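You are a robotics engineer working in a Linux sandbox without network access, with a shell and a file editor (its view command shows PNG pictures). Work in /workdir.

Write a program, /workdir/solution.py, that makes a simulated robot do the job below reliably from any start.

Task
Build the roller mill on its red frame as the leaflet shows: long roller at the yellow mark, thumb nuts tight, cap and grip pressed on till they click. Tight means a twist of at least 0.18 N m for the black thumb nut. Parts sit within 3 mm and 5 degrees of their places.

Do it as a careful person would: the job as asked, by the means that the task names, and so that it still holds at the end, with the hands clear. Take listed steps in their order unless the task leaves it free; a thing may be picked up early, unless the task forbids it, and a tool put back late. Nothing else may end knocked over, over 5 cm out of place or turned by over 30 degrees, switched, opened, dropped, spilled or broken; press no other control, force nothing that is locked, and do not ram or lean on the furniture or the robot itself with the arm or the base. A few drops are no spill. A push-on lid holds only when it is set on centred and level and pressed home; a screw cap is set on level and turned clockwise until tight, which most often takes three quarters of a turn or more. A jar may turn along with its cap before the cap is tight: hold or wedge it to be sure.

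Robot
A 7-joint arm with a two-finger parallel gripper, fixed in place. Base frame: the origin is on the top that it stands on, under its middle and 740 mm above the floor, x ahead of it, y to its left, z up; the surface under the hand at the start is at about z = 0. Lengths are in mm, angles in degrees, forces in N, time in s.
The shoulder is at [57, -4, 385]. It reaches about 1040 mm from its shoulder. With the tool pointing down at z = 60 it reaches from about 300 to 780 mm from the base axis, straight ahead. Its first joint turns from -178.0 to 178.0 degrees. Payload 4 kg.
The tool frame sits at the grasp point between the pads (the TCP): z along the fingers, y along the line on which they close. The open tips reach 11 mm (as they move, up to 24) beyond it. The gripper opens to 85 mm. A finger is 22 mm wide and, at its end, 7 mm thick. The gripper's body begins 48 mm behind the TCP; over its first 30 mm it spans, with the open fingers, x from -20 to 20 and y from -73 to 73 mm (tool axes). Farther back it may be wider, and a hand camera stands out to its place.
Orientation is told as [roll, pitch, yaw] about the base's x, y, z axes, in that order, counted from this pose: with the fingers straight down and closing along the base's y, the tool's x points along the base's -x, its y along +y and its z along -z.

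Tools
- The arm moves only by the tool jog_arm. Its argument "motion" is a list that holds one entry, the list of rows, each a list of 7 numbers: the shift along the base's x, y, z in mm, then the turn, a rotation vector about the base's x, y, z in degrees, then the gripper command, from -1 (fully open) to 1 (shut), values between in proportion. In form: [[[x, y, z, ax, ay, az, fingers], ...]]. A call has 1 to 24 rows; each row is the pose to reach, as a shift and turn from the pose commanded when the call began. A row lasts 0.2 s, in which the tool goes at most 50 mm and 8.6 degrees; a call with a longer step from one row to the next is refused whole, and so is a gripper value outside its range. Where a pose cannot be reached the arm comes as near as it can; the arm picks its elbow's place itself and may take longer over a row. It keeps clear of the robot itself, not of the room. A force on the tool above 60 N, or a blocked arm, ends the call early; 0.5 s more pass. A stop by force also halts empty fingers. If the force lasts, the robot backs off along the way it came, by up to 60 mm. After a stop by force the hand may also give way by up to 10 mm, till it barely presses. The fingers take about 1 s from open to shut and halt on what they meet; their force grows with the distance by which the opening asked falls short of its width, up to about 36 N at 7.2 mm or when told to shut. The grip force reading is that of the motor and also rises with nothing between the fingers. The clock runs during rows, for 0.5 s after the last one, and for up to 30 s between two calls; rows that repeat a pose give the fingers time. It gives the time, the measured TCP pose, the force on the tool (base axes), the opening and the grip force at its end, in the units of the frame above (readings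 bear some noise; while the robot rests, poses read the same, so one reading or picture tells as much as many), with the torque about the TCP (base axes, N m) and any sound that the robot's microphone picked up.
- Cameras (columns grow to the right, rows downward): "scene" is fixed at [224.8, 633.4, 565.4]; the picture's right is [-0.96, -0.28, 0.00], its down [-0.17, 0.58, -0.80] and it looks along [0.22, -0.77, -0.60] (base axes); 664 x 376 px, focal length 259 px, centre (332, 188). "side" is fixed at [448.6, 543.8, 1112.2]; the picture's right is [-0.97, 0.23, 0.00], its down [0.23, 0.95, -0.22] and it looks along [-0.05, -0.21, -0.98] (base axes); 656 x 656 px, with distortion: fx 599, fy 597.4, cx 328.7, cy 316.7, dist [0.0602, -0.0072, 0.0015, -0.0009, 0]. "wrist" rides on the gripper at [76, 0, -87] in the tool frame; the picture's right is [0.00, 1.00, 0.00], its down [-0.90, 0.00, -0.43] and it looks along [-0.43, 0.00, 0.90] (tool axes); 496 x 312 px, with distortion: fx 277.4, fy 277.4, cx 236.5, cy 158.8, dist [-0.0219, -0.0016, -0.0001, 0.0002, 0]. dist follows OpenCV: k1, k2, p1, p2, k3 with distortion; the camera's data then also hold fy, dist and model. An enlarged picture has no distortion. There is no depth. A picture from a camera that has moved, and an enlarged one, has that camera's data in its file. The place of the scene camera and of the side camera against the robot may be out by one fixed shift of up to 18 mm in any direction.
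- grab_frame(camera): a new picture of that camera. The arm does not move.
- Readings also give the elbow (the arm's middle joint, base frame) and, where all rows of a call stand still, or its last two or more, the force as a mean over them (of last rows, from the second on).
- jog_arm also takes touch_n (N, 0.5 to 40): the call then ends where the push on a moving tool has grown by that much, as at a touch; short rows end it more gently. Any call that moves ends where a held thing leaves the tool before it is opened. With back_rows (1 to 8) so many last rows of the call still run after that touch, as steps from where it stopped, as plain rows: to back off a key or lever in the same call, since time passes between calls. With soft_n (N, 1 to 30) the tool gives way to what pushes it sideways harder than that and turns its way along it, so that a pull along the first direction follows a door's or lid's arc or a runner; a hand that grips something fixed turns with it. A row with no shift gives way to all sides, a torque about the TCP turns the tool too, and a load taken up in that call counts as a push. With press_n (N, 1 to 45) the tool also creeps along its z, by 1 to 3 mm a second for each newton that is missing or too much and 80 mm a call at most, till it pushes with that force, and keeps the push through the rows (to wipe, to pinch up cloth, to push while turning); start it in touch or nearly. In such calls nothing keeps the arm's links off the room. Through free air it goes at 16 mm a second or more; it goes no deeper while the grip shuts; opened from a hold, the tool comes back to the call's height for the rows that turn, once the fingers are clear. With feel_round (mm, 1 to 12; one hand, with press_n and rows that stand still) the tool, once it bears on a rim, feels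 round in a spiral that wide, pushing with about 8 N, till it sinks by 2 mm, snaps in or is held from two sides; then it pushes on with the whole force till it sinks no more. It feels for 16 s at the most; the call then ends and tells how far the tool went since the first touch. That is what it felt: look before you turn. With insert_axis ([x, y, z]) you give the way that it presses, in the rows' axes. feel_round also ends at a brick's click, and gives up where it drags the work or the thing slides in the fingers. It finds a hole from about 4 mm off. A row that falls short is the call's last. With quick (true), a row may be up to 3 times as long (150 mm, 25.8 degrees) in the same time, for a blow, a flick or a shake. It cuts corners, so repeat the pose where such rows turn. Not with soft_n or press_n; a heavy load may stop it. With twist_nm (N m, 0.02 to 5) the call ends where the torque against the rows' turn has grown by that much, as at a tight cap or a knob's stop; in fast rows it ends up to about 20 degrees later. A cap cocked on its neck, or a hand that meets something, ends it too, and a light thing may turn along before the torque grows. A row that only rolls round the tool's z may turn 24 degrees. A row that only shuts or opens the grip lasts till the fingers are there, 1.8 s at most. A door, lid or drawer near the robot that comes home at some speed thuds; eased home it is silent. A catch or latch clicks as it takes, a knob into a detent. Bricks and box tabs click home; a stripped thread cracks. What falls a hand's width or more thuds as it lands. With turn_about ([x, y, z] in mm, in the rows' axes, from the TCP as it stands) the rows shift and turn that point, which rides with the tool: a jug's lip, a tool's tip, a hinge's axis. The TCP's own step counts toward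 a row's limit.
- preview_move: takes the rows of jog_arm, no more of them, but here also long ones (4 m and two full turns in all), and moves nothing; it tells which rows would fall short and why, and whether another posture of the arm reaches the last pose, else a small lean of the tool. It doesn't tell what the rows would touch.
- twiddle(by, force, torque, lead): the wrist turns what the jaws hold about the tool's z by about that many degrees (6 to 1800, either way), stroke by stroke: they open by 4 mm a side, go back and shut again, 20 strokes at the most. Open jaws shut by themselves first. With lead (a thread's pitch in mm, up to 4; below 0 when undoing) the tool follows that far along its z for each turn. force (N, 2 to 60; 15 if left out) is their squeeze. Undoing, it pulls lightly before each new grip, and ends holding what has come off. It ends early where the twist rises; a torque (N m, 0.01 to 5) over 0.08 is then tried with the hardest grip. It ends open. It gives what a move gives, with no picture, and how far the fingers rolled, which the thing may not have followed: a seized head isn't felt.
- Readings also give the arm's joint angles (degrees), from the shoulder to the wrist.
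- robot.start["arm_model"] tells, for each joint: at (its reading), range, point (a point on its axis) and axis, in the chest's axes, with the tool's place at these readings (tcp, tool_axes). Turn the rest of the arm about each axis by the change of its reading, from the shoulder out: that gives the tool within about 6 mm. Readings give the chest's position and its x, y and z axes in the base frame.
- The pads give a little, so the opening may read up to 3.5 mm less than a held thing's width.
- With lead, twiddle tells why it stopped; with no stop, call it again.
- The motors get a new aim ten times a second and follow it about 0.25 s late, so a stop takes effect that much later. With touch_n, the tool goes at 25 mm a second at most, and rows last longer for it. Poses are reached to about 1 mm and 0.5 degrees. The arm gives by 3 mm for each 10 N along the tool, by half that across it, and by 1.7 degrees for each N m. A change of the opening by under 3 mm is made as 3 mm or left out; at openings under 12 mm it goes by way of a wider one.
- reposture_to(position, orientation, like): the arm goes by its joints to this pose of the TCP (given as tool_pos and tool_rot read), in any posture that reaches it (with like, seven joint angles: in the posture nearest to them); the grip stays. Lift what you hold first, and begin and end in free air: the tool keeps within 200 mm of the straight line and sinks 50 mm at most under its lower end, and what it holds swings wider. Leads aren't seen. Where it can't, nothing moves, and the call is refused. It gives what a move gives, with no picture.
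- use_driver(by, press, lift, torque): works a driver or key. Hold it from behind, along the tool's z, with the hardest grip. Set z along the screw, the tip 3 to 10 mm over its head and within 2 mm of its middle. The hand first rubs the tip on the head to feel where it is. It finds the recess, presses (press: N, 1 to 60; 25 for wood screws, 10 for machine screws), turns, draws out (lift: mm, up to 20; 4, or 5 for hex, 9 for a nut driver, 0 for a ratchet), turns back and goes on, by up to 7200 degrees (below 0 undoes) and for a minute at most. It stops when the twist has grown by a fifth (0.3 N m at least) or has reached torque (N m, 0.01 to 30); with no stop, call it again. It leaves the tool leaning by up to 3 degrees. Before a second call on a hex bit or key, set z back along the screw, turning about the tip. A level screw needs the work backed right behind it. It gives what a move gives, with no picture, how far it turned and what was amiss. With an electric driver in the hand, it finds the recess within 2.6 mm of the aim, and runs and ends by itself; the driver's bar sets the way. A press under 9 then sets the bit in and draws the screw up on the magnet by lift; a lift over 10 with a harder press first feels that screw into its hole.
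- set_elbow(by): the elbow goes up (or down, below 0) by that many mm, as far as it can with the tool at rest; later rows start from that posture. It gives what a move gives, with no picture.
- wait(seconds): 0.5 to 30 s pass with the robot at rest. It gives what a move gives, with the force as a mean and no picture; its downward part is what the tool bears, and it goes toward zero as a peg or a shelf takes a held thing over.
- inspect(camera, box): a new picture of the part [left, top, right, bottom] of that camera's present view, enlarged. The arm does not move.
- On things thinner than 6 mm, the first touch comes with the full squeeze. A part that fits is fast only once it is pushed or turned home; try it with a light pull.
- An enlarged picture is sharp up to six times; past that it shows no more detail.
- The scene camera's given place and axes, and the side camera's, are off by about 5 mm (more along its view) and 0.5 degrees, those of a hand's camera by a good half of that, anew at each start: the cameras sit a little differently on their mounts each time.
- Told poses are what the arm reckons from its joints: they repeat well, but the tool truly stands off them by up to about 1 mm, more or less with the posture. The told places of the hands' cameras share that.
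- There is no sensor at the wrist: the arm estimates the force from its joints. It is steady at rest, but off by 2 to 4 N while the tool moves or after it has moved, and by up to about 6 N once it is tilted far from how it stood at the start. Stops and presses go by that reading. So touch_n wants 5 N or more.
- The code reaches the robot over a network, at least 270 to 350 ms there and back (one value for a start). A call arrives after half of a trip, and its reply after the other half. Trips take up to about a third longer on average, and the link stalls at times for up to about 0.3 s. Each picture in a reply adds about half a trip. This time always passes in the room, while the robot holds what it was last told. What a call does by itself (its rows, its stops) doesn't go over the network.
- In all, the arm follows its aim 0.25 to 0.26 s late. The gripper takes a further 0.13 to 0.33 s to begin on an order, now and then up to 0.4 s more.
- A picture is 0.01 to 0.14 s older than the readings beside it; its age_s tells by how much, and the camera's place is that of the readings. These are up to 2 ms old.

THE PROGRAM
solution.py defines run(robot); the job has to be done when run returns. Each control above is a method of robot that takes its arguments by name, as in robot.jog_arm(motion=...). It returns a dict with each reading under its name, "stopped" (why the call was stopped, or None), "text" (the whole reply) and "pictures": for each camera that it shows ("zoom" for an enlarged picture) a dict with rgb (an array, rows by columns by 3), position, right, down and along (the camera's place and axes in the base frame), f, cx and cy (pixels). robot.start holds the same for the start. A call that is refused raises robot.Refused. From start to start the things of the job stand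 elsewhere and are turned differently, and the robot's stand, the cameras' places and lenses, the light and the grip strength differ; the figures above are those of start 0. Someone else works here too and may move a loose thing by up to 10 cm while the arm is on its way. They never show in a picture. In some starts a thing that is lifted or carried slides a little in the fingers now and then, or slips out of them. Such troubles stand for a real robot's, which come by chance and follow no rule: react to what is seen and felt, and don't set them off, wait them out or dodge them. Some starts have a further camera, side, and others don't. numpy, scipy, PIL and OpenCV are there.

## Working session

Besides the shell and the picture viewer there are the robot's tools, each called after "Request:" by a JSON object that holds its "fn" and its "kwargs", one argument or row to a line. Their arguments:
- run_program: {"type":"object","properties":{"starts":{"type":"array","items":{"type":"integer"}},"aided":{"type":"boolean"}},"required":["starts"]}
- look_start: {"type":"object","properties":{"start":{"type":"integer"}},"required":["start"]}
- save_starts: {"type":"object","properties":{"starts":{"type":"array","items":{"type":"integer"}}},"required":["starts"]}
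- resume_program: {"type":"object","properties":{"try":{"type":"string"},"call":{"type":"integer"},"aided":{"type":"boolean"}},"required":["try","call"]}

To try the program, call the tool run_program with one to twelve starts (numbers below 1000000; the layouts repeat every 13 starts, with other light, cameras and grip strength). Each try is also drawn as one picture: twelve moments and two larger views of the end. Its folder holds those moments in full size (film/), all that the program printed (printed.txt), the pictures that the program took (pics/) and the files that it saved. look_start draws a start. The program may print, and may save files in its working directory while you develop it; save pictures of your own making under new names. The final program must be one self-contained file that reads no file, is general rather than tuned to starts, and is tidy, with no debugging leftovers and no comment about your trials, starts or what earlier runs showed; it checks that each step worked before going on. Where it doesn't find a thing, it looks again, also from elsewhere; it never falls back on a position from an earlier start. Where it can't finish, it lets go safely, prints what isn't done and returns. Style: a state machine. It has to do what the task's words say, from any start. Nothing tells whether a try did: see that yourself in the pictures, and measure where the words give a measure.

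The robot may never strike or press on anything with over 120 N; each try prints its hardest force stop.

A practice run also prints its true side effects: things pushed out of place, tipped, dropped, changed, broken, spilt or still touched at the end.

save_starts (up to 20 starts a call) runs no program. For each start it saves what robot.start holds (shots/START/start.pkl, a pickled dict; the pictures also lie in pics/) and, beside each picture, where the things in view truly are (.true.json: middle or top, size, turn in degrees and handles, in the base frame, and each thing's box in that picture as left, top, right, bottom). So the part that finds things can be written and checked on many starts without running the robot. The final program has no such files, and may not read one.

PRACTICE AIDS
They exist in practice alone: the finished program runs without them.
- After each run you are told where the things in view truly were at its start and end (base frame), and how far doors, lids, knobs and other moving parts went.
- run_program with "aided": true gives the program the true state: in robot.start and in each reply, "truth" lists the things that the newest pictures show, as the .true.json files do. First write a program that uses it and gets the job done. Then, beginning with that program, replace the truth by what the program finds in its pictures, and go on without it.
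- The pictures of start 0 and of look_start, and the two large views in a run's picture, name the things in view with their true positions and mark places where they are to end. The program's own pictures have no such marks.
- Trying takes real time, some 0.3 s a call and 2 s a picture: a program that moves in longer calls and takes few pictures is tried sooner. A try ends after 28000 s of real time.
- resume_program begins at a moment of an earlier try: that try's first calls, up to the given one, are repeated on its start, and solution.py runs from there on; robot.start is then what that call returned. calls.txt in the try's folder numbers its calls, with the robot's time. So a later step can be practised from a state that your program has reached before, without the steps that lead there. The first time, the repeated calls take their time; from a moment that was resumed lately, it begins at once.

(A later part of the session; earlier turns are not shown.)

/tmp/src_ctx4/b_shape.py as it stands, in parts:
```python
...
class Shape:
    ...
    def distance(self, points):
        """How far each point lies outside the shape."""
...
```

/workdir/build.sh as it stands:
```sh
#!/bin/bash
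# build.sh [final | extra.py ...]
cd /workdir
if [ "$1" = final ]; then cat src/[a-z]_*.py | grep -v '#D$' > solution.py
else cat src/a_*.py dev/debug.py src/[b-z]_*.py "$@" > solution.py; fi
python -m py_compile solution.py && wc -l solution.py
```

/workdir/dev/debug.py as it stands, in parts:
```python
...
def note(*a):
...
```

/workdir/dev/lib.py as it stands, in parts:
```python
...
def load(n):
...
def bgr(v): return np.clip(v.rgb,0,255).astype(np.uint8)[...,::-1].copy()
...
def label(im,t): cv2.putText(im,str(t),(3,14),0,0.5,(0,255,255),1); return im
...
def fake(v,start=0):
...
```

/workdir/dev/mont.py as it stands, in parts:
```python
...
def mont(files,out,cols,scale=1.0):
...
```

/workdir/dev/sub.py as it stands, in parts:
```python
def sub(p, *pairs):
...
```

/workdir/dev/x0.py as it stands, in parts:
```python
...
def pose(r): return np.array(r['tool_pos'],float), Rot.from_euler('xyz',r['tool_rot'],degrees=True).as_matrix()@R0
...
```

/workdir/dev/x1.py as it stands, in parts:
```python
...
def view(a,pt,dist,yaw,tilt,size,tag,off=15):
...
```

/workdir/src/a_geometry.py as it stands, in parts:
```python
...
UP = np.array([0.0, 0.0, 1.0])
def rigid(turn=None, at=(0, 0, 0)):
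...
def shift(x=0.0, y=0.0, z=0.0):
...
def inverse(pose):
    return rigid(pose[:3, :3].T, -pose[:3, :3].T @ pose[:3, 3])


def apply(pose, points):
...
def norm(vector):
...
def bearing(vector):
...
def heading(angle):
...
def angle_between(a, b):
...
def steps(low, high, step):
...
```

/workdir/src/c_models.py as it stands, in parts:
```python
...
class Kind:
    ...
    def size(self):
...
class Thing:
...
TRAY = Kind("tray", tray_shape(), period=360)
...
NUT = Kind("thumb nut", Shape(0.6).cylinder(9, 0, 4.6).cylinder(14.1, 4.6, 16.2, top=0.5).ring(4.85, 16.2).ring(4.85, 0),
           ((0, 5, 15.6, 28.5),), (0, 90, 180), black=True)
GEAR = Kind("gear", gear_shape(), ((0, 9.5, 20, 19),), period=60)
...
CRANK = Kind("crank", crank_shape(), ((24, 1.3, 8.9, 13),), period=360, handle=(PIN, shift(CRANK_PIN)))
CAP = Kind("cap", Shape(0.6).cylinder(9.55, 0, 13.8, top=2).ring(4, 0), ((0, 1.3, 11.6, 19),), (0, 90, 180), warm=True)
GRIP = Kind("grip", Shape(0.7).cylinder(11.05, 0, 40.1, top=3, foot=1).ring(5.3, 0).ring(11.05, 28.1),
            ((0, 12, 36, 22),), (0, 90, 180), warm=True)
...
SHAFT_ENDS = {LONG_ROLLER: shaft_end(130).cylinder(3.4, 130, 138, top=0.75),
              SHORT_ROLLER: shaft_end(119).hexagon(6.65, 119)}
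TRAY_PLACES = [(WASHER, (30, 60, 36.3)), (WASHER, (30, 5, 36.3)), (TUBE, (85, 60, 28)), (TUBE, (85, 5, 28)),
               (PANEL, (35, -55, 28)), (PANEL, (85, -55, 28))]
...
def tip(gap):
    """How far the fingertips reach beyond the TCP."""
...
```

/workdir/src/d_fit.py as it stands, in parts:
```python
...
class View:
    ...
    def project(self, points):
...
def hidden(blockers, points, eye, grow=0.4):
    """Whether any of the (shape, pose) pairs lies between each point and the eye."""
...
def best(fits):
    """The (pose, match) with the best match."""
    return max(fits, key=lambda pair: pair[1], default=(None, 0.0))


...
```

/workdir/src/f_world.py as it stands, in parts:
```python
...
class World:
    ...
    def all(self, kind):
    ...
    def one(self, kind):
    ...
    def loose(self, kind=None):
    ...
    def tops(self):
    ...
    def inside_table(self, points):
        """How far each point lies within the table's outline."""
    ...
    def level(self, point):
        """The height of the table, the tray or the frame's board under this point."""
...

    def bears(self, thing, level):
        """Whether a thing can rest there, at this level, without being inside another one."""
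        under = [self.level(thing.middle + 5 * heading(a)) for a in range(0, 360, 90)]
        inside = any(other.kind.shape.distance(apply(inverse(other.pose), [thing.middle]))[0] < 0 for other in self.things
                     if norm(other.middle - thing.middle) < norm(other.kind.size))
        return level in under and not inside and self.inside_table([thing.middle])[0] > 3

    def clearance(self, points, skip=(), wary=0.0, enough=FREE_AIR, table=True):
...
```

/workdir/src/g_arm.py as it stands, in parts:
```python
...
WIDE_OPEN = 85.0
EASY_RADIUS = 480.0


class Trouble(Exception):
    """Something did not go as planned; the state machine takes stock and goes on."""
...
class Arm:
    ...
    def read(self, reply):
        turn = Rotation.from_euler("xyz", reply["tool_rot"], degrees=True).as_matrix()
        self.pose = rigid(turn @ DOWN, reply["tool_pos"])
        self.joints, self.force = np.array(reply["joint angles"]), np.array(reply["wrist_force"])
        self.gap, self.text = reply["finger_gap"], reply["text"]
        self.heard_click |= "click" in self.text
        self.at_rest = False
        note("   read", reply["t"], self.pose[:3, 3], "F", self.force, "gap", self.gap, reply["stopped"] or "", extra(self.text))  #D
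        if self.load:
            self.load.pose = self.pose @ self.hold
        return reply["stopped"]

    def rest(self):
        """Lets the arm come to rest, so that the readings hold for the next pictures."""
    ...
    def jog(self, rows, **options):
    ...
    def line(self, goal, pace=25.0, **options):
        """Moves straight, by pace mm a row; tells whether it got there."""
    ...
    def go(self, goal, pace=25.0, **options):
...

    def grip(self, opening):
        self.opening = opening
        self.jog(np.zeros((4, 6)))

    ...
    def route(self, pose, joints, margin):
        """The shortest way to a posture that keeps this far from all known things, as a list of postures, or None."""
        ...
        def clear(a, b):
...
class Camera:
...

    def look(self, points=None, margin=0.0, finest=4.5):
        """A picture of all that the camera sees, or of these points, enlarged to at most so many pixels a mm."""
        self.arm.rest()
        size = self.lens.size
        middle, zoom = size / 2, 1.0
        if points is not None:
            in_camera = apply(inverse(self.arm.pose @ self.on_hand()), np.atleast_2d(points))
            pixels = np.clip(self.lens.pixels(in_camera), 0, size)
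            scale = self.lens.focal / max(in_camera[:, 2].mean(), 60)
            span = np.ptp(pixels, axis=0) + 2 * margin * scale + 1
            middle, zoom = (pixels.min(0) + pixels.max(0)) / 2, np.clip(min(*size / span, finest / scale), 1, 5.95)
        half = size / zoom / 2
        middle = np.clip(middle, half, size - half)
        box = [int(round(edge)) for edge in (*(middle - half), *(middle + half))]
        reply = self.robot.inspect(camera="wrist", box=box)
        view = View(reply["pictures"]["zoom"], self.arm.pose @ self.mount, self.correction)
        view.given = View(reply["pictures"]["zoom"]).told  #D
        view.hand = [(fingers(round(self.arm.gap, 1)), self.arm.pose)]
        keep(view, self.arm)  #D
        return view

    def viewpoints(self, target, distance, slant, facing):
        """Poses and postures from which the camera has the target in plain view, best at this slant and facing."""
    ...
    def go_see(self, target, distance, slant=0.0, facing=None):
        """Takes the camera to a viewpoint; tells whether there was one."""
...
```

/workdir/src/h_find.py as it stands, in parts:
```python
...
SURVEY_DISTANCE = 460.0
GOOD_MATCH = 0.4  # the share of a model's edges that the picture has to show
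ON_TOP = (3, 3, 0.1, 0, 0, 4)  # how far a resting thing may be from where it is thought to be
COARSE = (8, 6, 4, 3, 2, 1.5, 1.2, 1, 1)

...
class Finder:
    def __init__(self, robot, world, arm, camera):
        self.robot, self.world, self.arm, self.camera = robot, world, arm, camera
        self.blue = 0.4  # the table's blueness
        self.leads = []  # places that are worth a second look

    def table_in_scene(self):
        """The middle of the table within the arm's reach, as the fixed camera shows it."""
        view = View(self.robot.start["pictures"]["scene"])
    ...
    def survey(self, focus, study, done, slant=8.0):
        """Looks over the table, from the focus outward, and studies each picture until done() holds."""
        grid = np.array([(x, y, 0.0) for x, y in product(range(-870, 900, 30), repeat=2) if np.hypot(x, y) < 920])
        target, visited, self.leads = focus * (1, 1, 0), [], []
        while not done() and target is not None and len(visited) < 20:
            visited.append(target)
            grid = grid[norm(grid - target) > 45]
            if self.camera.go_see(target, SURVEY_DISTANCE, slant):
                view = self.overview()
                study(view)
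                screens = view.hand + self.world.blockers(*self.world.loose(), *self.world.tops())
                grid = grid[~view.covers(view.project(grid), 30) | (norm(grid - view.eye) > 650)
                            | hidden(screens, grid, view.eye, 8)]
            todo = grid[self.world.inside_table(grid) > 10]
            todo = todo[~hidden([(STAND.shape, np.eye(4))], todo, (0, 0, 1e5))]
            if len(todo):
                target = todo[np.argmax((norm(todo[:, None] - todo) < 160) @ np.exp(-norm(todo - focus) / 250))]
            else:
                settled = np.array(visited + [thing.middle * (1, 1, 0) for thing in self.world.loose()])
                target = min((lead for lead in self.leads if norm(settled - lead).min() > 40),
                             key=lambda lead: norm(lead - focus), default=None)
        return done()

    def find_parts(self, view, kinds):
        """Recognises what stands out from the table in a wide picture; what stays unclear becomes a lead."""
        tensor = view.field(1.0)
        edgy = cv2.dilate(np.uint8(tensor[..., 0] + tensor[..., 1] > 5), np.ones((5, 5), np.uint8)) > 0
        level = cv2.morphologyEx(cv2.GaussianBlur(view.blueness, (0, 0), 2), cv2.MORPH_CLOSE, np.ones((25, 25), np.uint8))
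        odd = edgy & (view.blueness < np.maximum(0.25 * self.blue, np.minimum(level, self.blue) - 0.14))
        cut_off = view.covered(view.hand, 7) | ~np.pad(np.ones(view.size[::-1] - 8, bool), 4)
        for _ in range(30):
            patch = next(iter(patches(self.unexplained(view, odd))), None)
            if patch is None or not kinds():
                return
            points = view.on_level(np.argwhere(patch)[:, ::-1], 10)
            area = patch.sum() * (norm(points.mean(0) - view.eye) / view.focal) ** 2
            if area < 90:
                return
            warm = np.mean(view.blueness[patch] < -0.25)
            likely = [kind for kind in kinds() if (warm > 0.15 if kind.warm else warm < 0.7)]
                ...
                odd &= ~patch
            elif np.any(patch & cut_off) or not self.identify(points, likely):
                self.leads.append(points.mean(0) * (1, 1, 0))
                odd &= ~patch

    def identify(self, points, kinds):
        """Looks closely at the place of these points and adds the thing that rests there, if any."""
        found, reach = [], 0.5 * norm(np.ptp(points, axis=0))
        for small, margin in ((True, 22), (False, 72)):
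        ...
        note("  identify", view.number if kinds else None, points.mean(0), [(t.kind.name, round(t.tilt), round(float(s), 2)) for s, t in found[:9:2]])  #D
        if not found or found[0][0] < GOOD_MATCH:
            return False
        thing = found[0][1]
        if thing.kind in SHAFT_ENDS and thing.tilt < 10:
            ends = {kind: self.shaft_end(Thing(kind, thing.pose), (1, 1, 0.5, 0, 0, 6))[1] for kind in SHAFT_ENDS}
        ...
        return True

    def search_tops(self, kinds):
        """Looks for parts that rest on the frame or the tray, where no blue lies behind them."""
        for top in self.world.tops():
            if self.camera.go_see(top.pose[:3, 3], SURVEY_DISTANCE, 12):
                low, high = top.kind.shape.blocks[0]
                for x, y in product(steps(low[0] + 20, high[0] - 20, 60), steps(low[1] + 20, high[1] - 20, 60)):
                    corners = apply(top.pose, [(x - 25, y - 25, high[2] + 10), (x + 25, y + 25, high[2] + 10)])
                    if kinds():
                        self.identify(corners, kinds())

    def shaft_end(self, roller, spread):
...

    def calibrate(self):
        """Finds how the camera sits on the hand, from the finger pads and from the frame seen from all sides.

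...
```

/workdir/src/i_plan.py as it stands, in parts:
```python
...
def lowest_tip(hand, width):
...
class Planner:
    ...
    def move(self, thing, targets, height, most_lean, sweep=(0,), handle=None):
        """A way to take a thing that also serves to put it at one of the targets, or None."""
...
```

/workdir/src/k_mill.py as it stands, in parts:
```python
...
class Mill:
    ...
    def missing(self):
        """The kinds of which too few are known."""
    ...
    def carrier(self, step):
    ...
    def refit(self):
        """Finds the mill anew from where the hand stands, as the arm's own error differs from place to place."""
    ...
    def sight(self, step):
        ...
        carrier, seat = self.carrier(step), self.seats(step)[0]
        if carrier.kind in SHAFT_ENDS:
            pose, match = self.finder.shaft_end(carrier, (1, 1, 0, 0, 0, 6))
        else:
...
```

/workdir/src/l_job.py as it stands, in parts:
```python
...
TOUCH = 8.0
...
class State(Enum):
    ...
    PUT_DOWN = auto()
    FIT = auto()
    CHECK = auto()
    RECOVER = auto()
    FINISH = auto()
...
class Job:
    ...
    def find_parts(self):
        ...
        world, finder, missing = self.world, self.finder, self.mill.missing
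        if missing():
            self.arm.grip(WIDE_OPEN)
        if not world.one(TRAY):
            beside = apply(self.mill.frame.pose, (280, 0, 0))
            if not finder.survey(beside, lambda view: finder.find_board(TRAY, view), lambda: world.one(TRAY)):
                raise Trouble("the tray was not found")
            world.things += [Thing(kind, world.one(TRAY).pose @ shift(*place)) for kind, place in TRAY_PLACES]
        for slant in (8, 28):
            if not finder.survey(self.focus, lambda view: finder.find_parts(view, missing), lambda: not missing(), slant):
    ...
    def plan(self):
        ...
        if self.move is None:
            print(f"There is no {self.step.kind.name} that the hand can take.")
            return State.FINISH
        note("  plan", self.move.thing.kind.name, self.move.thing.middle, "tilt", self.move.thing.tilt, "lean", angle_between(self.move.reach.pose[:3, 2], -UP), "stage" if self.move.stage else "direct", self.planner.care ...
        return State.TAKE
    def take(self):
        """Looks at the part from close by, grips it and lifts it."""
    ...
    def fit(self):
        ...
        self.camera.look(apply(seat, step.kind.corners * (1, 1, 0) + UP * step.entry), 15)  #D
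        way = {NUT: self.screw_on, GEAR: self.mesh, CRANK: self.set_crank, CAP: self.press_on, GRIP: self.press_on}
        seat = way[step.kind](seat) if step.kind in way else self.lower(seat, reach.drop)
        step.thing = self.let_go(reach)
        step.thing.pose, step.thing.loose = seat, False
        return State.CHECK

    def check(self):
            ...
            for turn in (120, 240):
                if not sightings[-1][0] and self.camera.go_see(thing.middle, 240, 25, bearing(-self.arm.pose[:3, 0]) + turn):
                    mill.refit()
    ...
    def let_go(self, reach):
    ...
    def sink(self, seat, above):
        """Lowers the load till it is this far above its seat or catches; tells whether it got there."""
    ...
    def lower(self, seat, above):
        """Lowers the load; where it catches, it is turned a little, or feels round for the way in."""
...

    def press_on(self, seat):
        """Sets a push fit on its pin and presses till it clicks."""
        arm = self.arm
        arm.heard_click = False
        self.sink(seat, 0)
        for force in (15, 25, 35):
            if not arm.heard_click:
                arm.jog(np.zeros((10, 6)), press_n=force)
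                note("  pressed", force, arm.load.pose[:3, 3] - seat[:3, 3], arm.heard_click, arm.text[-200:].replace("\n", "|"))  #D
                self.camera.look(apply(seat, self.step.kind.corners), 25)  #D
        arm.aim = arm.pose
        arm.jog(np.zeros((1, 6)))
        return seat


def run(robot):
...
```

```bash
cd /workdir; grep -v "   read" runs/021_start1/log.txt | sed -n 1,75p | cut -c1-210; ls shots/1 shots/1/pics
```

```text
[0] STATE FIND_ROOM 
[1]   travel 1 legs to [258.02 284.1  357.65] [ 46.54   3.4    0.   113.99 -11.63  55.94  59.43] room 14.0
[6] board frame [0.15, 0.15, 0.17, 0.19, 0.2, 0.21, 0.21, 0.24, 0.24, 0.24, 0.24, 0.24, 0.72, 0.72, 0.72, 0.73, 0.73, 0.73]
[7]   close [392.06 219.66  -2.12] 0.04 [0.83024204421868, 0.7808708988776177]
[10]   travel 1 legs to [315.46 247.43 346.2 ] [ 44.09  10.37   0.   106.73  -0.    62.9  115.91] room 14.0
[12]   travel 1 legs to [406.31 139.45 346.2 ] [  21.93   12.6     0.    103.83   -0.     63.57 -101.93] room 14.0
[15]   travel 1 legs to [473.53 219.77 346.2 ] [ 27.99  24.51   0.    86.39   0.    69.1  -27.99] room 14.0
[16]   travel 1 legs to [406.1  299.92 346.2 ] [40.91 23.2   0.   88.46 -0.   68.34 39.09] room 14.0
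[20] pads [np.float64(0.81), np.float64(0.81), np.float64(0.81), np.float64(0.81), np.float64(0.81), np.float64(0.8), np.float64(0.52), np.float64(0.51), np.float64(0.48), np.float64(0.48), np.float64(0.45), np
[21] mounting [-0.04 -1.17 -2.19] [ 0.   -0.    0.02] [391.02 220.23  -0.34] [ 0.   -0.    0.07] [0.85 0.77 0.69 0.67 0.67 0.68] [ 0.06  0.49 -0.06 -0.46 -0.07  0.06  0.11 -0.52  0.03  0.29  0.1  -0.01]
[21] mounting [ 0.22 -1.2  -2.09] [-0.02 -0.12  0.08] [390.97 220.31  -0.2 ] [ 0.01 -0.   -0.02] [0.86 0.76 0.69 0.68 0.67 0.69] [ 0.01  0.02 -0.05 -0.04  0.01  0.05  0.1  -0.1   0.01 -0.07  0.06 -0.01]
[21] mounting [ 0.29 -1.17 -2.03] [-0.06 -0.14  0.11] [390.94 220.36   0.11] [ 0.02 -0.01 -0.06] [0.87 0.71 0.77 0.82 0.81 0.84] [ 0.03  0.07 -0.06  0.05 -0.05  0.07  0.11 -0.11  0.02 -0.19  0.09 -0.03]
[22] leaflet [  56.55 -215.29    3.87] [31.67  0.75  3.15] [0.6, 0.6, 0.61, 0.6, 0.6, 0.6, 0.6, 0.6]
[22]   travel 1 legs to [674.48 226.43 357.65] [16.34 44.23  0.   50.55 -8.48 76.63 45.01] room 14.0
[26] board tray [0.27, 0.37, 0.38, 0.39, 0.4, 0.41, 0.71, 0.71, 0.71, 0.9, 0.9, 0.9]
[26]   close [650.97 278.71   1.28] -2.49 [0.936957662604842, 0.7121033074737748]
[26] STATE FIND_PARTS 
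[26]   travel 1 legs to [394.47 226.69 357.65] [ 29.49   9.01   0.   107.48  -7.56  53.37  34.48] room 14.0
[35]   identify 18 [630.91 101.21  10.  ] [('short roller', 0, 0.73), ('bush', 0, 0.51), ('crank', 0, 0.3), ('short roller', 90, 0.26), ('long roller', 90, 0.25)]
[36]     ends [0.28956765776780424, 0.70767387417886]
[36] found short roller [596.21 132.79  59.62] 0.0
[37]   identify 21 [416.24 385.48  10.  ] [('gear', 0, 0.84), ('gear', 0, 0.77), ('thumb nut', 90, 0.12), ('thumb nut', 180, 0.1)]
[37] found gear [416.18 386.73   9.98] 0.0
[39]   identify 22 [ 66.24 306.09  10.  ] [('gear', 0, 0.79), ('gear', 0, 0.72), ('thumb nut', 180, 0.08), ('thumb nut', 90, 0.06)]
[39] found gear [ 63.76 306.75  10.04] 0.0
[40]   identify 23 [243.85 384.47  10.  ] [('thumb nut', 0, 0.65), ('thumb nut', 90, 0.27), ('thumb nut', 90, 0.21)]
[40] found thumb nut [245.09 384.43   8.09] 0.0
[43]   identify 24 [354.56 404.06  10.  ] [('cap', 0, 0.85), ('bush', 0, 0.33), ('cap', 90, 0.19), ('grip', 0, 0.17), ('cap', 90, 0.16)]
[43] found cap [354.55 405.13   6.73] 0.0
[44]   identify 25 [295.41 314.26  10.  ] [('thumb nut', 0, 0.63), ('thumb nut', 90, 0.11), ('thumb nut', 90, 0.04)]
[44] found thumb nut [296.78 314.88   8.08] 0.0
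[46]   identify 26 [484.33 126.79  10.  ] [('bush', 0, 0.7), ('grip', 0, 0.22), ('bush', 180, 0.2), ('bush', 73, 0.18), ('grip', 90, 0.08)]
[46] found bush [483.96 129.02   9.01] 0.0
[49]   identify 28 [265.32  97.17  10.  ] [('bearing plate', 0, 0.93), ('bearing plate', 0, 0.83), ('bush', 73, 0.21), ('bush', 73, 0.19), ('grip', 90, 0.15)]
[49] found bearing plate [249.99 103.26   6.34] 0.0
[50]   identify 29 [382.48 100.02  10.  ] [('bush', 0, 0.69), ('bush', 73, 0.21), ('grip', 180, 0.2), ('bush', 73, 0.18), ('grip', 90, 0.07)]
[50] found bush [383.76 102.98   9.01] 0.0
[52]   identify 30 [641.27  74.1   10.  ] [('bush', 0, 0.77), ('grip', 180, 0.34), ('bush', 73, 0.26), ('bush', 73, 0.21), ('grip', 90, 0.14)]
[52] found bush [642.45  82.74   9.05] 0.0
[53]   travel 1 legs to [693.54 336.36 357.65] [25.02 56.91  0.   24.74 -6.85 88.48 34.57] room 14.0
[56]   identify 32 [643.64 418.06  10.  ] [('bush', 0, 0.7), ('grip', 180, 0.28), ('bush', 73, 0.16), ('bush', 73, 0.15), ('grip', 90, 0.06)]
[56] found bush [644.94 418.2    9.  ] 0.0
[57]   travel 1 legs to [753.54 -23.64 357.65] [ -6.84  57.74   0.    22.97 -11.05  94.43  65.52] room 14.0
[60]   identify 34 [727.91 153.39  10.  ] [('long roller', 0, 0.48)]
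[61]     ends [0.595540350811422, 0.3713333457862635]
[61] found long roller [735.71 135.15  68.98] 0.0
[62]   identify 37 [ 668.58 -165.72   10.  ] []
[62]   travel 1 legs to [220.64 190.61 348.32] [ 49.88  -3.9    0.   121.78   0.    62.12  10.12] room 14.0
[65]   identify 39 [174.44 252.77  10.  ] [('crank', 0, 0.78), ('crank', 0, 0.31)]
[65] found crank [175.28 252.54  18.02] 0.0
[66]   travel 1 legs to [ 182.34 -127.54  348.32] [ -3.28 -18.27  30.   130.05   9.86  66.22  68.  ] room 14.0
[69]   no route to [-113.81   -3.1   419.12] [-132.97  -20.14    0.    124.97   23.99   83.55 -111.54]
[69]   no route to [-94.41  13.08 419.12] [-127.36  -31.87    0.    129.68   25.12   84.03  -95.7 ]
[69]   no route to [-109.17  -10.51  348.32] [-131.82  -19.89   30.    130.76   10.65   66.99   96.11]
[69]   no route to [-94.22 -36.19 410.59] [-166.79  -20.97    0.    121.57   -0.     79.4   106.79]
[69]   no route to [-95.13  13.51 511.11] [-127.9   -31.71    0.    112.81   25.31   98.95  -88.11]
[69]   travel 1 legs to [396.44 225.12 357.76] [ 32.62   8.19   0.   108.46  -1.96  51.46   8.44] room 14.0
[72]   identify 41 [300.9  190.45  24.08] [('grip', 90, 0.4), ('grip', 90, 0.09), ('grip', 0, 0.07)]
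[73]   identify 42 [300.97 250.45  24.1 ] [('grip', 90, 0.38), ('grip', 180, 0.16), ('grip', 180, 0.12), ('grip', 90, 0.11)]
[75]   identify 43 [360.9  190.38  24.09] [('grip', 90, 0.35), ('grip', 90, 0.29), ('grip', 0, 0.1)]
[76]   identify 44 [360.97 250.38  24.11] [('grip', 90, 0.31), ('grip', 90, 0.28), ('grip', 180, 0.13)]
[77]   identify 45 [420.9  190.32  24.1 ] [('grip', 90, 0.39), ('grip', 90, 0.33), ('grip', 0, 0.1)]
[79]   identify 46 [420.97 250.32  24.12] [('grip', 90, 0.41), ('grip', 90, 0.22), ('grip', 180, 0.14)]
[79] found grip [455.82 238.55  41.03] 90.0
[79]   travel 1 legs to [656.48 283.47 358.93] [23.87 42.75  0.   53.16 -3.47 72.58 16.84] room 14.0
[80] STATE PLAN 
[82]   plan [483.96 129.02   9.01] tilt 0.0 lean 7.5 direct wary 6.0
[82] STATE TAKE bush at the marked side
[82]   travel 1 legs to [492.93 134.21  93.06] [18.26 49.01  0.   97.14  2.31 41.22  9.9 ] room 14.0
[84]   refit 47 bush match 0.73 by [-0.32  0.39  0.01] [ 0.  0. -0.]
[87]   load 48 bush match 0.75 by [ 0.15 -0.01 -0.24] [-0.03 -0.03  0.02] gap 22.0 F -0.7
[87] STATE FIT bush at the marked side
[87]   travel 3 legs to [409.85 220.85  99.56] [ 30.8   45.25   0.   105.65  -3.31  36.23 -13.06] room 14.0
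[90]   load 49 bush match 0.7 by [ 0.16  0.   -0.24] [-0.02 -0.05  0.01] gap 22.0 F 1.5
[91]   frame 50 match 0.79 by [-0.17  0.23 -0.01] [0.   0.   0.01] z 0.1
shots/1:
pics
start.pkl

shots/1/pics:
000_scene.json
000_scene.png
000_scene.true.json
000_side.json
000_side.png
000_side.true.json
000_wrist.json
000_wrist.png
000_wrist.true.json
```

```bash
cd /workdir; export OMP_NUM_THREADS=1; cat > dev/y1.py <<'EOF'
exec(open('dev/lib.py').read())
V=load('21_1')
ims=[]
for v in V[:47]:
    if v.focal<300:
        p=v.project([-54,378,11])[0]
        im=bgr(v)
        cv2.circle(im,tuple(int(x) for x in p),14,(0,0,255),1)
        t=v.d['table']
        px=v.project(t)
        front=apply(inverse(v.pose),t)[:,2]>0
        for a,b in zip(t,np.roll(t,-1,0)):
            L=np.linspace(a,b,60); L=L[apply(inverse(v.pose),L)[:,2]>50]
            for q in v.project(L) if len(L) else []: cv2.circle(im,tuple(int(x) for x in q),1,(0,255,0),-1)
        ims.append(label(im,v.number))
mont(ims,'view/a.png',4); print(len(ims)); print(V[46].d['table'].round())
EOF
python dev/y1.py
```

```text
13
[[1197.  -55.    0.]
 [1136.  306.    0.]
 [1108.  322.    0.]
 [1050.  356.    0.]
 [ 900.  444.    0.]
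 [ 885.  453.    0.]
 [ 880.  456.    0.]
 [ 877.  457.    0.]
 [ 874.  459.    0.]
 [ 661.  460.    0.]
 [ 344.  460.    0.]
 [  72.  459.    0.]
 [  -7.  458.    0.]
 [-130.  413.    0.]
 [-193.  370.    0.]
 [-238.  270.    0.]
 [-238.  225.    0.]
 [-237.  189.    0.]
 [-211. -233.    0.]
 [-208. -236.    0.]
 [-205. -240.    0.]
 [-156. -240.   -0.]
 [1011. -241.    0.]
 [1139. -240.    0.]
 [1140. -237.    0.]
 [1142. -230.    0.]
 [1151. -200.    0.]
 [1175. -125.    0.]
 [1194.  -64.    0.]
 [1196.  -58.    0.]]
```

View /workdir/view/a.png

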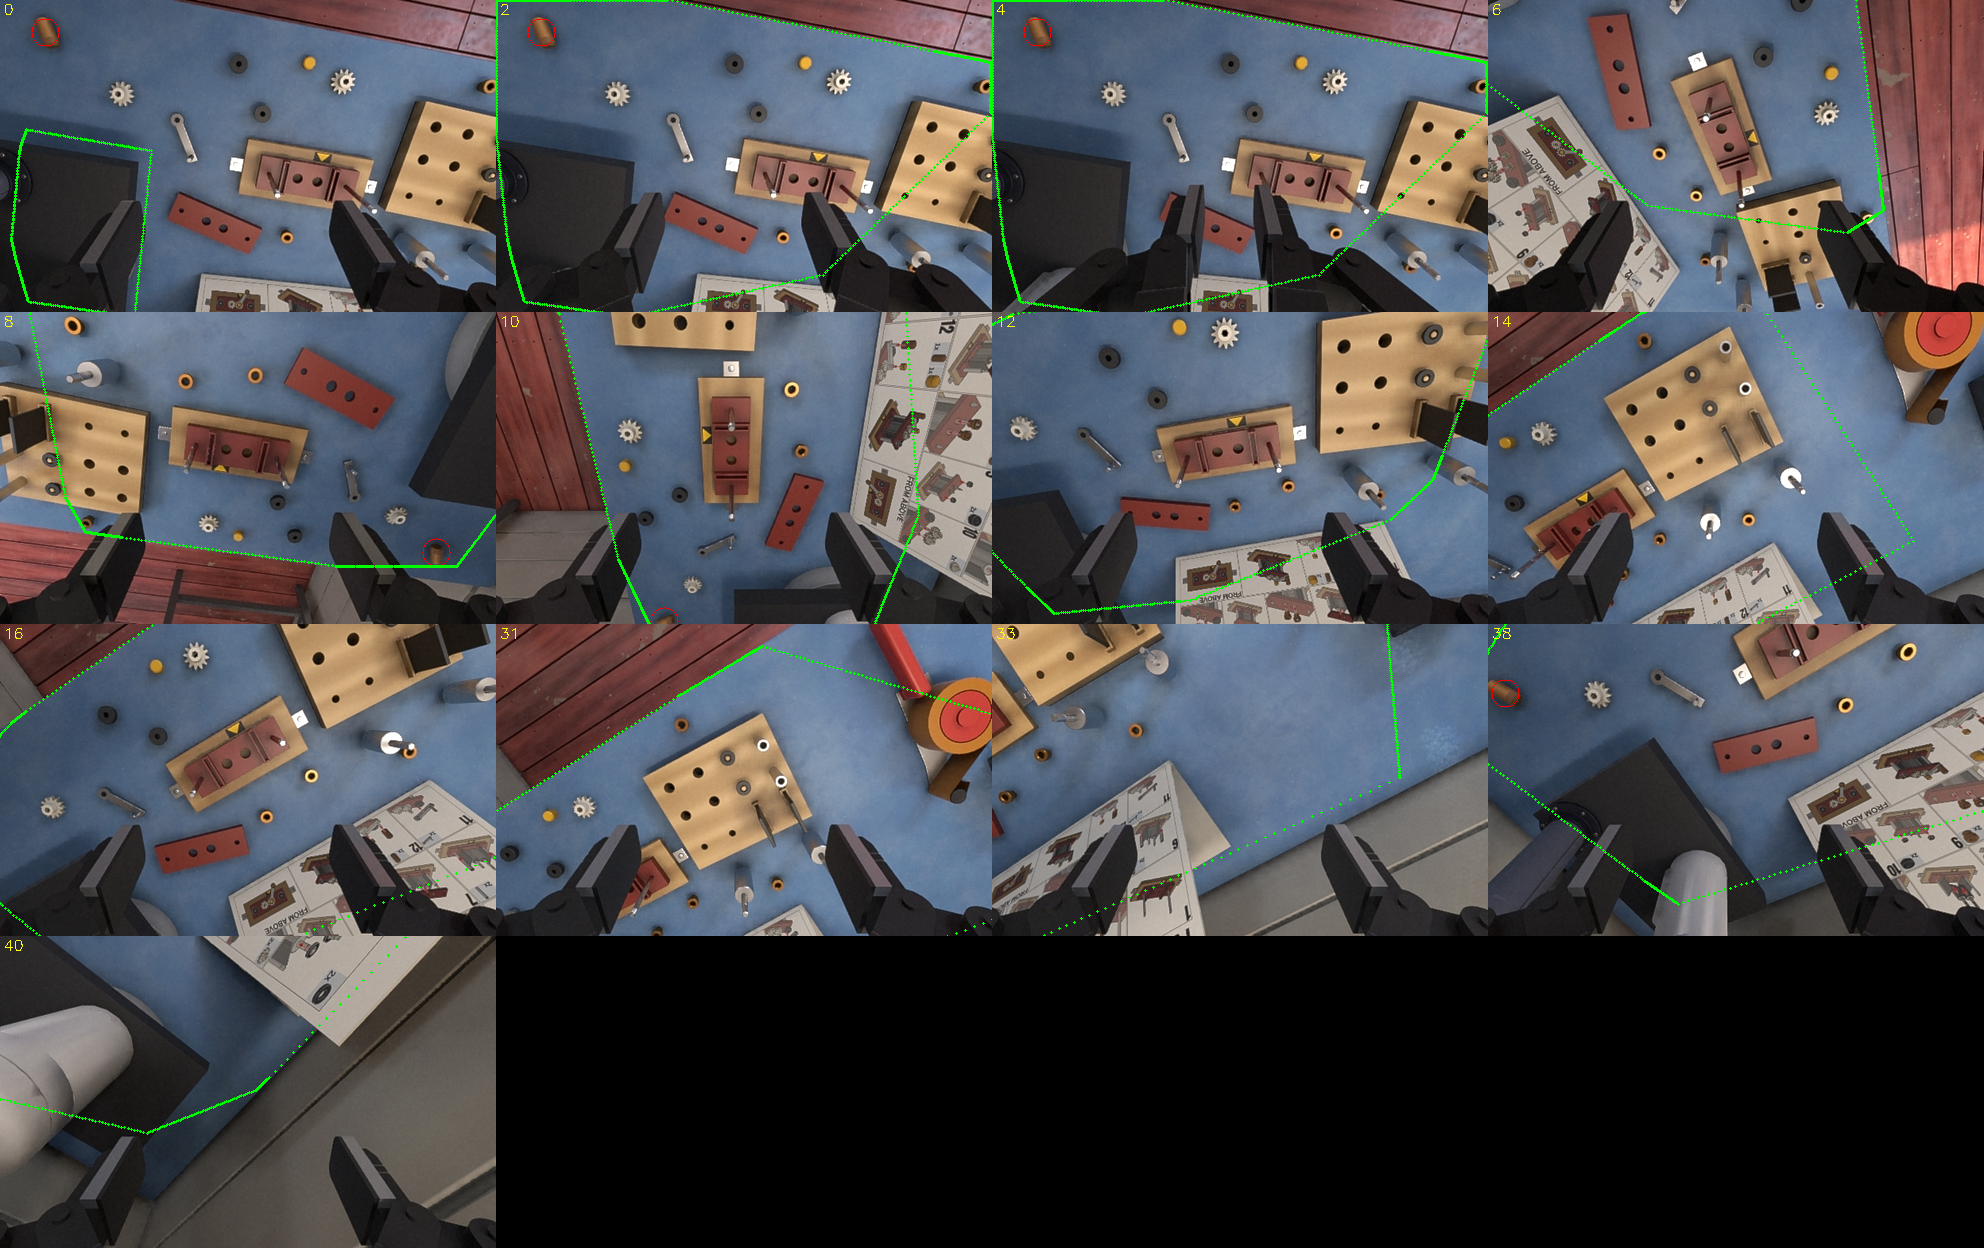

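View /workdir/shots/1/pics/000_scene.png

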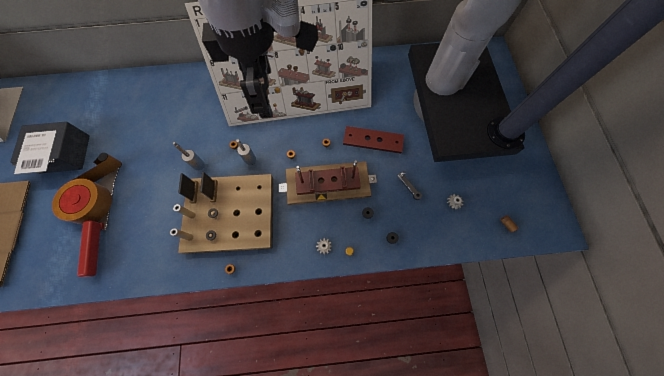

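```bash
cd /workdir; export OMP_NUM_THREADS=1; cat > dev/y2.py <<'EOF'
exec(open('dev/lib.py').read())
import time
V=load('21_1')
rb,w,arm,cam=fake(V[38],1)
print(w.unknown_below)
for t in [(-54,378,0),(-150,300,0),(-150,380,0),(-200,200,0),(-130,186,0),(0,300,0)]:
    t0=time.time()
    L=list(islice(cam.viewpoints(np.array(t,float),460,8,None),3))
    print(t,round(time.time()-t0,1))
    for p,j in L:
        r=arm.route(p,j,14) or arm.route(p,j,6)
        print('   ',p[:3,3].round(),j.round(),'slant',round(angle_between((p@cam.mount)[:3,2],-UP)),'route',r and len(r)-1,round(time.time()-t0,1))
EOF
python dev/y2.py
```

```text
290.0
(-54, 378, 0) 0.0
    [-53. 385. 358.] [ 51.  32. -90. 108.  45.  71. -74.] slant 14 route 2 0.2
    [-60. 383. 358.] [ 53.  15. -60. 107.   9.  54.  24.] slant 14 route 1 0.3
    [-61. 380. 358.] [ 53.  18. -60. 105.   8.  58.  45.] slant 14 route 1 0.5
(-150, 300, 0) 0.0
    [-77. 300. 350.] [ 64.   6. -30. 118. -26.  58. 101.] slant 1 route 1 0.2
    [-88. 352. 348.] [ 69.  22. -60. 102.  20.  68. -95.] slant 26 route 1 0.3
    [-81. 325. 350.] [ 69.  16. -30. 107. -18.  66. 110.] slant 1 route 1 0.4
(-150, 380, 0) 0.0
    [-81. 355. 350.] [ 42.  12. -60. 117. -16.  46.  70.] slant 1 route 1 0.2
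    [-77. 380. 350.] [ 67.  17. -30. 106. -19.  58.  94.] slant 1 route 1 0.3
    [-88. 432. 348.] [ 72.  33. -60.  88.  29.  75. -96.] slant 26 route 1 0.4
(-200, 200, 0) 0.1
    [-36. 338. 368.] [ 52.  22. -60. 100.   5.  74. -72.] slant 41 route 1 0.2
    [  1. 273. 368.] [ 58.   3. -30. 114. -13.  70. -63.] slant 41 route 1 0.3
    [-93. 385. 368.] [ 69.  34. -60.  85.  16.  83. -68.] slant 41 route 1 0.5
(-130, 186, 0) 0.1
    [-23. 371. 368.] [ 75.  23. -30.  90.   1.  81. -44.] slant 41 route 1 0.2
    [  6. 423. 438.] [ 74.  27. -30.  70.   3.  97. -42.] slant 41 route 1 0.4
    [-83. 455. 438.] [ 90.  36. -30.  56.   8. 104. -36.] slant 41 route 1 0.5
(0, 300, 0) 0.0
    [ -6. 305. 358.] [ 94.  -2.   0. 120. -11.  55.  52.] slant 14 route 1 0.1
    [ -7. 302. 358.] [ 91.   0.   0. 117. -13.  59.  75.] slant 14 route 1 0.2
    [ 41. 371. 348.] [ 48.  20. -60. 104.  19.  67. -54.] slant 26 route 1 0.4
```

```bash
cd /workdir; export OMP_NUM_THREADS=1; cat dev/sub.py; python - <<'EOF'
exec(open('dev/sub.py').read())
sub('a_', ('''    return rigid(pose[:3, :3].T, -pose[:3, :3].T @ pose[:3, 3])''','''    return np.linalg.inv(pose)'''))
sub('g_', ('''        self.heard_click |= "click" in self.text
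''','''        self.heard_click |= any(sound in self.text.partition("heard:")[2] for sound in ("click", "snap"))
'''),
('''    def grip(self, opening):
''','''    def press(self, forces):
        """Pushes along the tool, harder and harder, till a click is heard, and eases off again; tells whether one was."""
        for force in forces:
            if not self.heard_click:
                self.jog(np.zeros((12, 6)), press_n=force)
        self.ease_off()
        return self.heard_click

    def ease_off(self):
        """Takes back what the arm has given under a push."""
        for _ in range(4):
            self.rest()
            along = self.force @ self.pose[:3, 2]
            if abs(along) > 3:
                self.jog([[*GIVE * along * self.pose[:3, 2], 0, 0, 0]])
        self.aim = self.pose

    def grip(self, opening):
'''),
('''EASY_RADIUS = 480.0
''','''EASY_RADIUS = 480.0
GIVE = 0.3  # mm along the tool for each newton
'''))
sub('h_', ('''GOOD_MATCH = 0.4  # the share of a model's edges that the picture has to show
''','''GOOD_MATCH = 0.4  # the share of a model's edges that the picture has to show
SURE_MATCH = 0.62  # below this share, a new find has to be seen from a second side too
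'''),
('''        self.leads = []  # places that are worth a second look
''','''        self.leads = []  # places that are worth a second look
        self.doubtful = []  # finds that a second look has yet to bear out
        self.mistaken = []  # finds that it did not bear out
'''),
('''                            | hidden(screens, grid, view.eye, 8)]
''','''                            | hidden(screens, grid, view.eye, 8)]
                self.confirm()
'''),
('''            elif np.any(patch & cut_off) or not self.identify(points, likely):
''','''            elif np.any(patch & cut_off) or not self.add(*self.identify(points, likely)):
'''),
('''        """Looks closely at the place of these points and adds the thing that rests there, if any."""
''','''        """Looks closely at the place of these points; gives the likeliest thing that rests there, and its score."""
'''),
('''        if not found or found[0][0] < GOOD_MATCH:
            return False
        thing = found[0][1]
        if thing.kind''','''        return best((thing, score) for score, thing in found
                    if all(other.kind is not thing.kind or norm(other.middle - thing.middle) > 8 for other in self.mistaken))

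    def add(self, thing, score):
        """Takes a find into the world if it is good enough; tells whether it was."""
        if score < GOOD_MATCH or self.world.holds_something(thing.middle):
            return False
        if score < SURE_MATCH:
            self.doubtful.append(thing)
        if thing.kind'''),
('''    def search_tops(self, kinds):
        """Looks for parts that rest on the frame or the tray, where no blue lies behind them."""
        for top in self.world.tops():
            if self.camera.go_see(top.pose[:3, 3], SURVEY_DISTANCE, 12):
                low, high = top.kind.shape.blocks[0]
                for x, y in product(steps(low[0] + 20, high[0] - 20, 60), steps(low[1] + 20, high[1] - 20, 60)):
                    corners = apply(top.pose, [(x - 25, y - 25, high[2] + 10), (x + 25, y + 25, high[2] + 10)])
                    if kinds():
                        self.identify(corners, kinds())
''','''    def confirm(self):
        """Looks at the doubtful finds from another side, and drops those that are not seen from there."""
        while self.doubtful:
            thing = self.doubtful.pop()
            if self.camera.go_see(thing.middle, SURVEY_DISTANCE, 25, self.camera.facing() + 90) and not self.refit(thing):
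                self.world.things.remove(thing)
                self.mistaken.append(thing)

    def search_tops(self, kinds):
        """Looks for parts that rest on the frame or the tray, where no blue lies behind them."""
        for top in self.world.tops():
            if kinds() and self.camera.go_see(top.pose[:3, 3], SURVEY_DISTANCE, 12):
                low, high = top.kind.shape.blocks[0]
                cells = product(steps(low[0] + 20, high[0] - 20, 60), steps(low[1] + 20, high[1] - 20, 60), [high[2] + 10])
                finds = [self.identify(apply(top.pose, np.add(cell, [(-25, -25, 0), (25, 25, 0)])), kinds()) for cell in cells]
                for thing, score in sorted(finds, key=lambda find: -find[1])[:4]:
                    if thing and thing.kind in kinds() and self.add(thing, score):
                        self.confirm()
'''))
sub('g_', ('''    def look(self, points=None''','''    def facing(self):
        return bearing(-self.arm.pose[:3, 0])

    def look(self, points=None'''))
sub('f_', ('''    def bears(self, thing, level):
        """Whether a thing can rest there, at this level, without being inside another one."""
        under = [self.level(thing.middle + 5 * heading(a)) for a in range(0, 360, 90)]
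        inside = any(other.kind.shape.distance(apply(inverse(other.pose), [thing.middle]))[0] < 0 for other in self.things
                     if norm(other.middle - thing.middle) < norm(other.kind.size))
        return level in under and not inside and self.inside_table([thing.middle])[0] > 3
''','''    def holds_something(self, point):
        return any(thing.kind.shape.distance(apply(inverse(thing.pose), [point]))[0] < 0 for thing in self.things
                   if norm(thing.middle - point) < norm(thing.kind.size))

    def bears(self, thing, level):
        """Whether a thing can rest there, at this level, without being inside another one."""
        under = [self.level(thing.middle + 5 * heading(a)) for a in range(0, 360, 90)]
        return level in under and not self.holds_something(thing.middle) and self.inside_table([thing.middle])[0] > 3
'''))
sub('d_', ('''    """The (pose, match) with the best match."""''','''    """Of pairs that end in a match, the one with the best."""'''))
sub('k_', ('''        if carrier.kind in SHAFT_ENDS:
''','''        if carrier.kind in SHAFT_ENDS and step.kind is not CAP:
'''))
sub('l_', ('''        if missing():
            self.arm.grip(WIDE_OPEN)
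        if not world.one(TRAY):
''','''        if missing():
            self.arm.grip(WIDE_OPEN)
        if any(kind in missing() for kind, _ in TRAY_PLACES):
            finder.check_tray()
        if not world.one(TRAY):
'''),
('''            world.things += [Thing(kind, world.one(TRAY).pose @ shift(*place)) for kind, place in TRAY_PLACES]
''','''            world.things += [Thing(kind, world.one(TRAY).pose @ shift(*at)) for kind, at in TRAY_PLACES if kind in missing()]
'''),
('''            print(f"There is no {self.step.kind.name} that the hand can take.")
            return State.FINISH
''','''            self.planner.failed.clear()
            self.step.troubles += 2
            raise Trouble(f"there is no {self.step.kind.name} that the hand can take")
'''),
('''240, 25, bearing(-self.arm.pose[:3, 0]) + turn)''','''240, 25, self.camera.facing() + turn)'''),
('''        way = {NUT: self.screw_on, GEAR: self.mesh, CRANK: self.set_crank, CAP: self.press_on, GRIP: self.press_on}
        seat = way[step.kind](seat) if step.kind in way else self.lower(seat, reach.drop)
        step.thing = self.let_go(reach)
        step.thing.pose, step.thing.loose = seat, False
        return State.CHECK
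''','''        way = {NUT: self.screw_on, GEAR: self.mesh, CRANK: self.set_crank, CAP: self.push_on, GRIP: self.push_on}
        seat = way[step.kind](seat) if step.kind in way else self.lower(seat, reach.drop)
        step.thing = self.let_go(reach)
        step.thing.pose, step.thing.loose = seat, False
        return State.PRESS_HOME if step.kind in (CAP, GRIP) and not arm.heard_click else State.CHECK

    def press_home(self):
        """Presses with the shut fingertips on a push fit that has not clicked yet."""
        arm, step = self.arm, self.step
        top = apply(step.thing.pose, UP * step.kind.size[2])
        arm.go(shift(z=max(0, top[2] + 20 - lowest_tip(arm.pose, 0))) @ arm.aim, 4)
        arm.grip(0)
        above = shift(*top - apply(arm.pose, UP * (tip(0) + 20))) @ arm.aim
        arm.go(above, 4, touch_n=12)
        arm.line(shift(z=-20) @ above, 1.5, touch_n=TOUCH)
        clicked = arm.press((15, 25, 35, 44))
        arm.go(shift(z=30) @ above, 4)
        arm.grip(self.move.reach.opening)
        if not clicked:
            step.thing.loose, step.thing = True, None
            raise Trouble("no click was heard")
        return State.CHECK
'''),
('''    FIT = auto()
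''','''    FIT = auto()
    PRESS_HOME = auto()
'''),
('''    def press_on(self, seat):
        """Sets a push fit on its pin and presses till it clicks."""
        arm = self.arm
        arm.heard_click = False
        self.sink(seat, 0)
        for force in (15, 25, 35):
            if not arm.heard_click:
                arm.jog(np.zeros((10, 6)), press_n=force)
                note("  pressed", force, arm.load.pose[:3, 3] - seat[:3, 3], arm.heard_click, arm.text[-200:].replace("\\n", "|"))  #D
                self.camera.look(apply(seat, self.step.kind.corners), 25)  #D
        arm.aim = arm.pose
        arm.jog(np.zeros((1, 6)))
        return seat
''','''    def push_on(self, seat):
        """Sets a push fit on its pin, and presses as hard as the fingers' hold allows."""
        self.arm.heard_click = False
        self.lower(seat, 2)
        self.arm.press((14, 19))
        return seat
'''))
sub('h_', ('''    def calibrate(self):
''','''    def check_tray(self):
        """Forgets the tray and what stood on it if it is no longer where it was."""
        world, tray = self.world, self.world.one(TRAY)
        if tray and self.camera.go_see(tray.middle, SURVEY_DISTANCE, 12):
            on_it = [thing for thing in world.loose() if tray.kind.shape.distance(apply(inverse(tray.pose), thing.corners)).min() < 3]
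            if not self.refit(tray):
                world.things = [thing for thing in world.things if thing not in (tray, *on_it)]
                world.unknown_below = 160.0

    def calibrate(self):
'''))
EOF
python dev/res.py 21_1 103
```

```text
def sub(p, *pairs):
    import glob
    p=glob.glob('/workdir/src/'+p+'*')[0]
    s=open(p).read()
    for a,b in pairs:
        assert s.count(a)==1, (p, a[:70], s.count(a))
        s=s.replace(a,b)
    open(p,'w').write(s)
2122 solution.py
try 021_start1 call 736 PLAN crank
```

```bash
cd /workdir; export OMP_NUM_THREADS=1; python - <<'EOF'
exec(open('dev/sub.py').read())
sub('h_', ('''if tray.kind.shape.distance(apply(inverse(tray.pose), thing.corners)).min() < 3]''','''if world.level(thing.middle) == world.level(tray.middle)]'''))
EOF
python dev/res.py 21_1 103
```

```text
2122 solution.py
try 021_start1 call 736 PLAN crank
```

Request:
{"fn": "resume_program", "kwargs": {
  "try": "021_start1",
  "call": 736
}}

```text
start 1: the program ran to its end; ended at 2004 s after 68 calls; force stops 0; side effects: none; picture: runs/024_start1/film.png
truly, at the start (base frame, mm): bronze bush middle [644.0, 418.0, 9.0], turned -129.0 degrees; bronze bush middle [641.0, 83.0, 9.0], turned 56.0 degrees; long drive roller middle [735.0, 135.0, 69.0], turned 125.0 degrees; roller washer middle [683.0, 337.0, 39.0], turned 178.0 degrees; spacer tube middle [738.0, 335.0, 65.0], turned 178.0 degrees; cheek panel middle [733.0, 220.0, 65.0], turned 178.0 degrees; roller gear middle [415.0, 386.0, 10.0], turned 25.0 degrees; bronze bush middle [383.0, 103.0, 9.0], turned -61.0 degrees; bronze bush middle [483.0, 129.0, 9.0], turned -26.0 degrees; short idler roller middle [595.0, 133.0, 60.0], turned 35.0 degrees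; roller washer middle [680.0, 282.0, 39.0], turned 178.0 degrees; spacer tube middle [735.0, 280.0, 65.0], turned 178.0 degrees; cheek panel middle [683.0, 222.0, 65.0], turned 178.0 degrees; roller gear middle [63.0, 306.0, 10.0], turned -3.0 degrees; bearing plate middle [249.0, 103.0, 6.0], turned 164.0 degrees; crank arm middle [175.0, 251.0, 18.0], turned -61.0 degrees
truly, at the end (base frame, mm): long drive roller middle [406.0, 220.0, 93.0], turned 176.0 degrees; cheek panel middle [348.0, 220.0, 67.0], turned 0.0 degrees; roller gear middle [406.0, 220.0, 134.0], turned -2.0 degrees; short idler roller middle [373.0, 220.0, 84.0], turned 45.0 degrees; spacer tube middle [456.0, 220.0, 67.0], turned 134.0 degrees; cheek panel middle [432.0, 220.0, 67.0], turned -180.0 degrees; roller gear middle [372.0, 220.0, 134.0], turned -132.0 degrees; bearing plate middle [390.0, 220.0, 110.0], turned 180.0 degrees; crank arm middle [424.0, 249.0, 161.0], turned 58.0 degrees; black thumb nut middle [456.0, 220.0, 124.0], turned -102.0 degrees; black thumb nut middle [324.0, 220.0, 124.0], turned 105.0 degrees; shaft cap middle [406.0, 220.0, 162.0], turned -131.0 degrees; crank grip middle [-54.0, 378.0, 11.0], turned -65.0 degrees; leaflet middle [454.0, -92.0, 133.0], turned -177.0 degrees; mill parts board middle [650.0, 278.0, 21.0], turned 178.0 degrees
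grip: there is no grip that the hand can take
grip: there is no grip that the hand can take
grip: there is no grip that the hand can take
Not done: grip
```

```bash
cd /workdir; sed -n '/STATE FIT cap/,$p' runs/024_start1/log.txt | cut -c1-220 | head -70
```

```text
[35] STATE FIT cap
[35]   travel 2 legs to [406.4  220.11 221.56] [ 32.52  26.8    0.   109.44   0.16  42.68  -2.44] [[343.0, 391.0, 111.0]]
[36]    read 1952.2 [343.  391.6 110.7] F [ 0.4  0.3 -0.2] gap 18.8  
[37]    read 1954.3 [406.3 219.7 221.4] F [-0.5  0.3  0. ] gap 18.8  
[37]    read 1955.7 [406.3 219.8 221.5] F [ 0.   0.2 -0.1] gap 18.8  
[38]   load 9 cap match 0.74 by [ 0.08 -0.   -0.08] [-0.01  0.17 -0.  ] gap 18.8 F -0.1
[39]   mill 10 match 0.79 by [0.5 0.2 0.5] -0.22 z 103.41
[40]   sight 11 long roller match 0.26 by [0.02 0.05 0.  ] -0.0
[41]    read 1960.1 [406.6 220.2 192.8] F [ 1.  -0.8  1.4] gap 18.8  
[41]    read 1961.5 [406.7 220.2 193.1] F [ 0.9 -0.7  1.6] gap 18.8  
[41]     settle [ 0.18  0.03 -0.01] [0.02 0.2  0.16]
[41]     settle [ 0.18  0.03 -0.01] [0.02 0.2  0.16]
[44]    read 1964.6 [407.6 220.7 182. ] F [-0.8  1.5  2.6] gap 18.8  
[44]   lowered to [0.81 0.45 2.22] above 2 F [-0.8  1.5  2.6]
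[50]    read 1967.9 [408.  221.1 180.6] F [-2.   0.7 13.5] gap 18.8  heard: snap
[52]    read 1969.3 [408.  221.1 180.6] F [-1.8  0.5 13.5] gap 18.8  
[54]    read 1970.4 [407.9 220.9 180.6] F [-0.7  1.3  7. ] gap 18.8  
[56]    read 1971.7 [407.9 220.9 180.6] F [-0.7  1.3  7. ] gap 18.8  
[58]    read 1972.9 [407.5 220.5 180.6] F [0.3 2.2 3.1] gap 18.8  
[60]    read 1974.2 [407.3 220.3 180.6] F [0.4 2.1 3.1] gap 18.8  
[62]    read 1975.4 [406.5 220.1 181. ] F [0.9 1.6 0.8] gap 18.8  
[63]    read 1976.7 [406.5 220.1 181. ] F [0.7 1.3 0.7] gap 18.8  
[65]    read 1978.8 [406.6 220.1 180.9] F [-1.   1.3  0.2] gap 29.2  
[65]    read 1981.9 [406.8 219.9 222.2] F [ 0.4 -0.6 -0.6] gap 29.2  
[65] STATE CHECK cap
[66]    read 1983.3 [406.8 219.9 221.8] F [ 0.2 -0.5 -0.7] gap 29.2  
[66]   check 13 cap match 0.74 by [-0.02 -0.04  0.53] [ 0.03  0.02 -0.  ]
[66] STATE PLAN cap
[72] TROUBLE there is no grip that the hand can take
[72] STATE RECOVER grip
[72] STATE FIND_PARTS grip
[72] STATE PLAN grip
[76] TROUBLE there is no grip that the hand can take
[76] STATE RECOVER grip
[76] STATE FIND_PARTS grip
[76] STATE PLAN grip
[80] TROUBLE there is no grip that the hand can take
[80] STATE FINISH grip
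[83]    read 2001.7 [406.9 220.  281.9] F [-0.7  0.9 -1.4] gap 29.2  
[83]    read 2003.1 [407. 220. 282.] F [-0.8  1.1 -1.1] gap 29.2  
```

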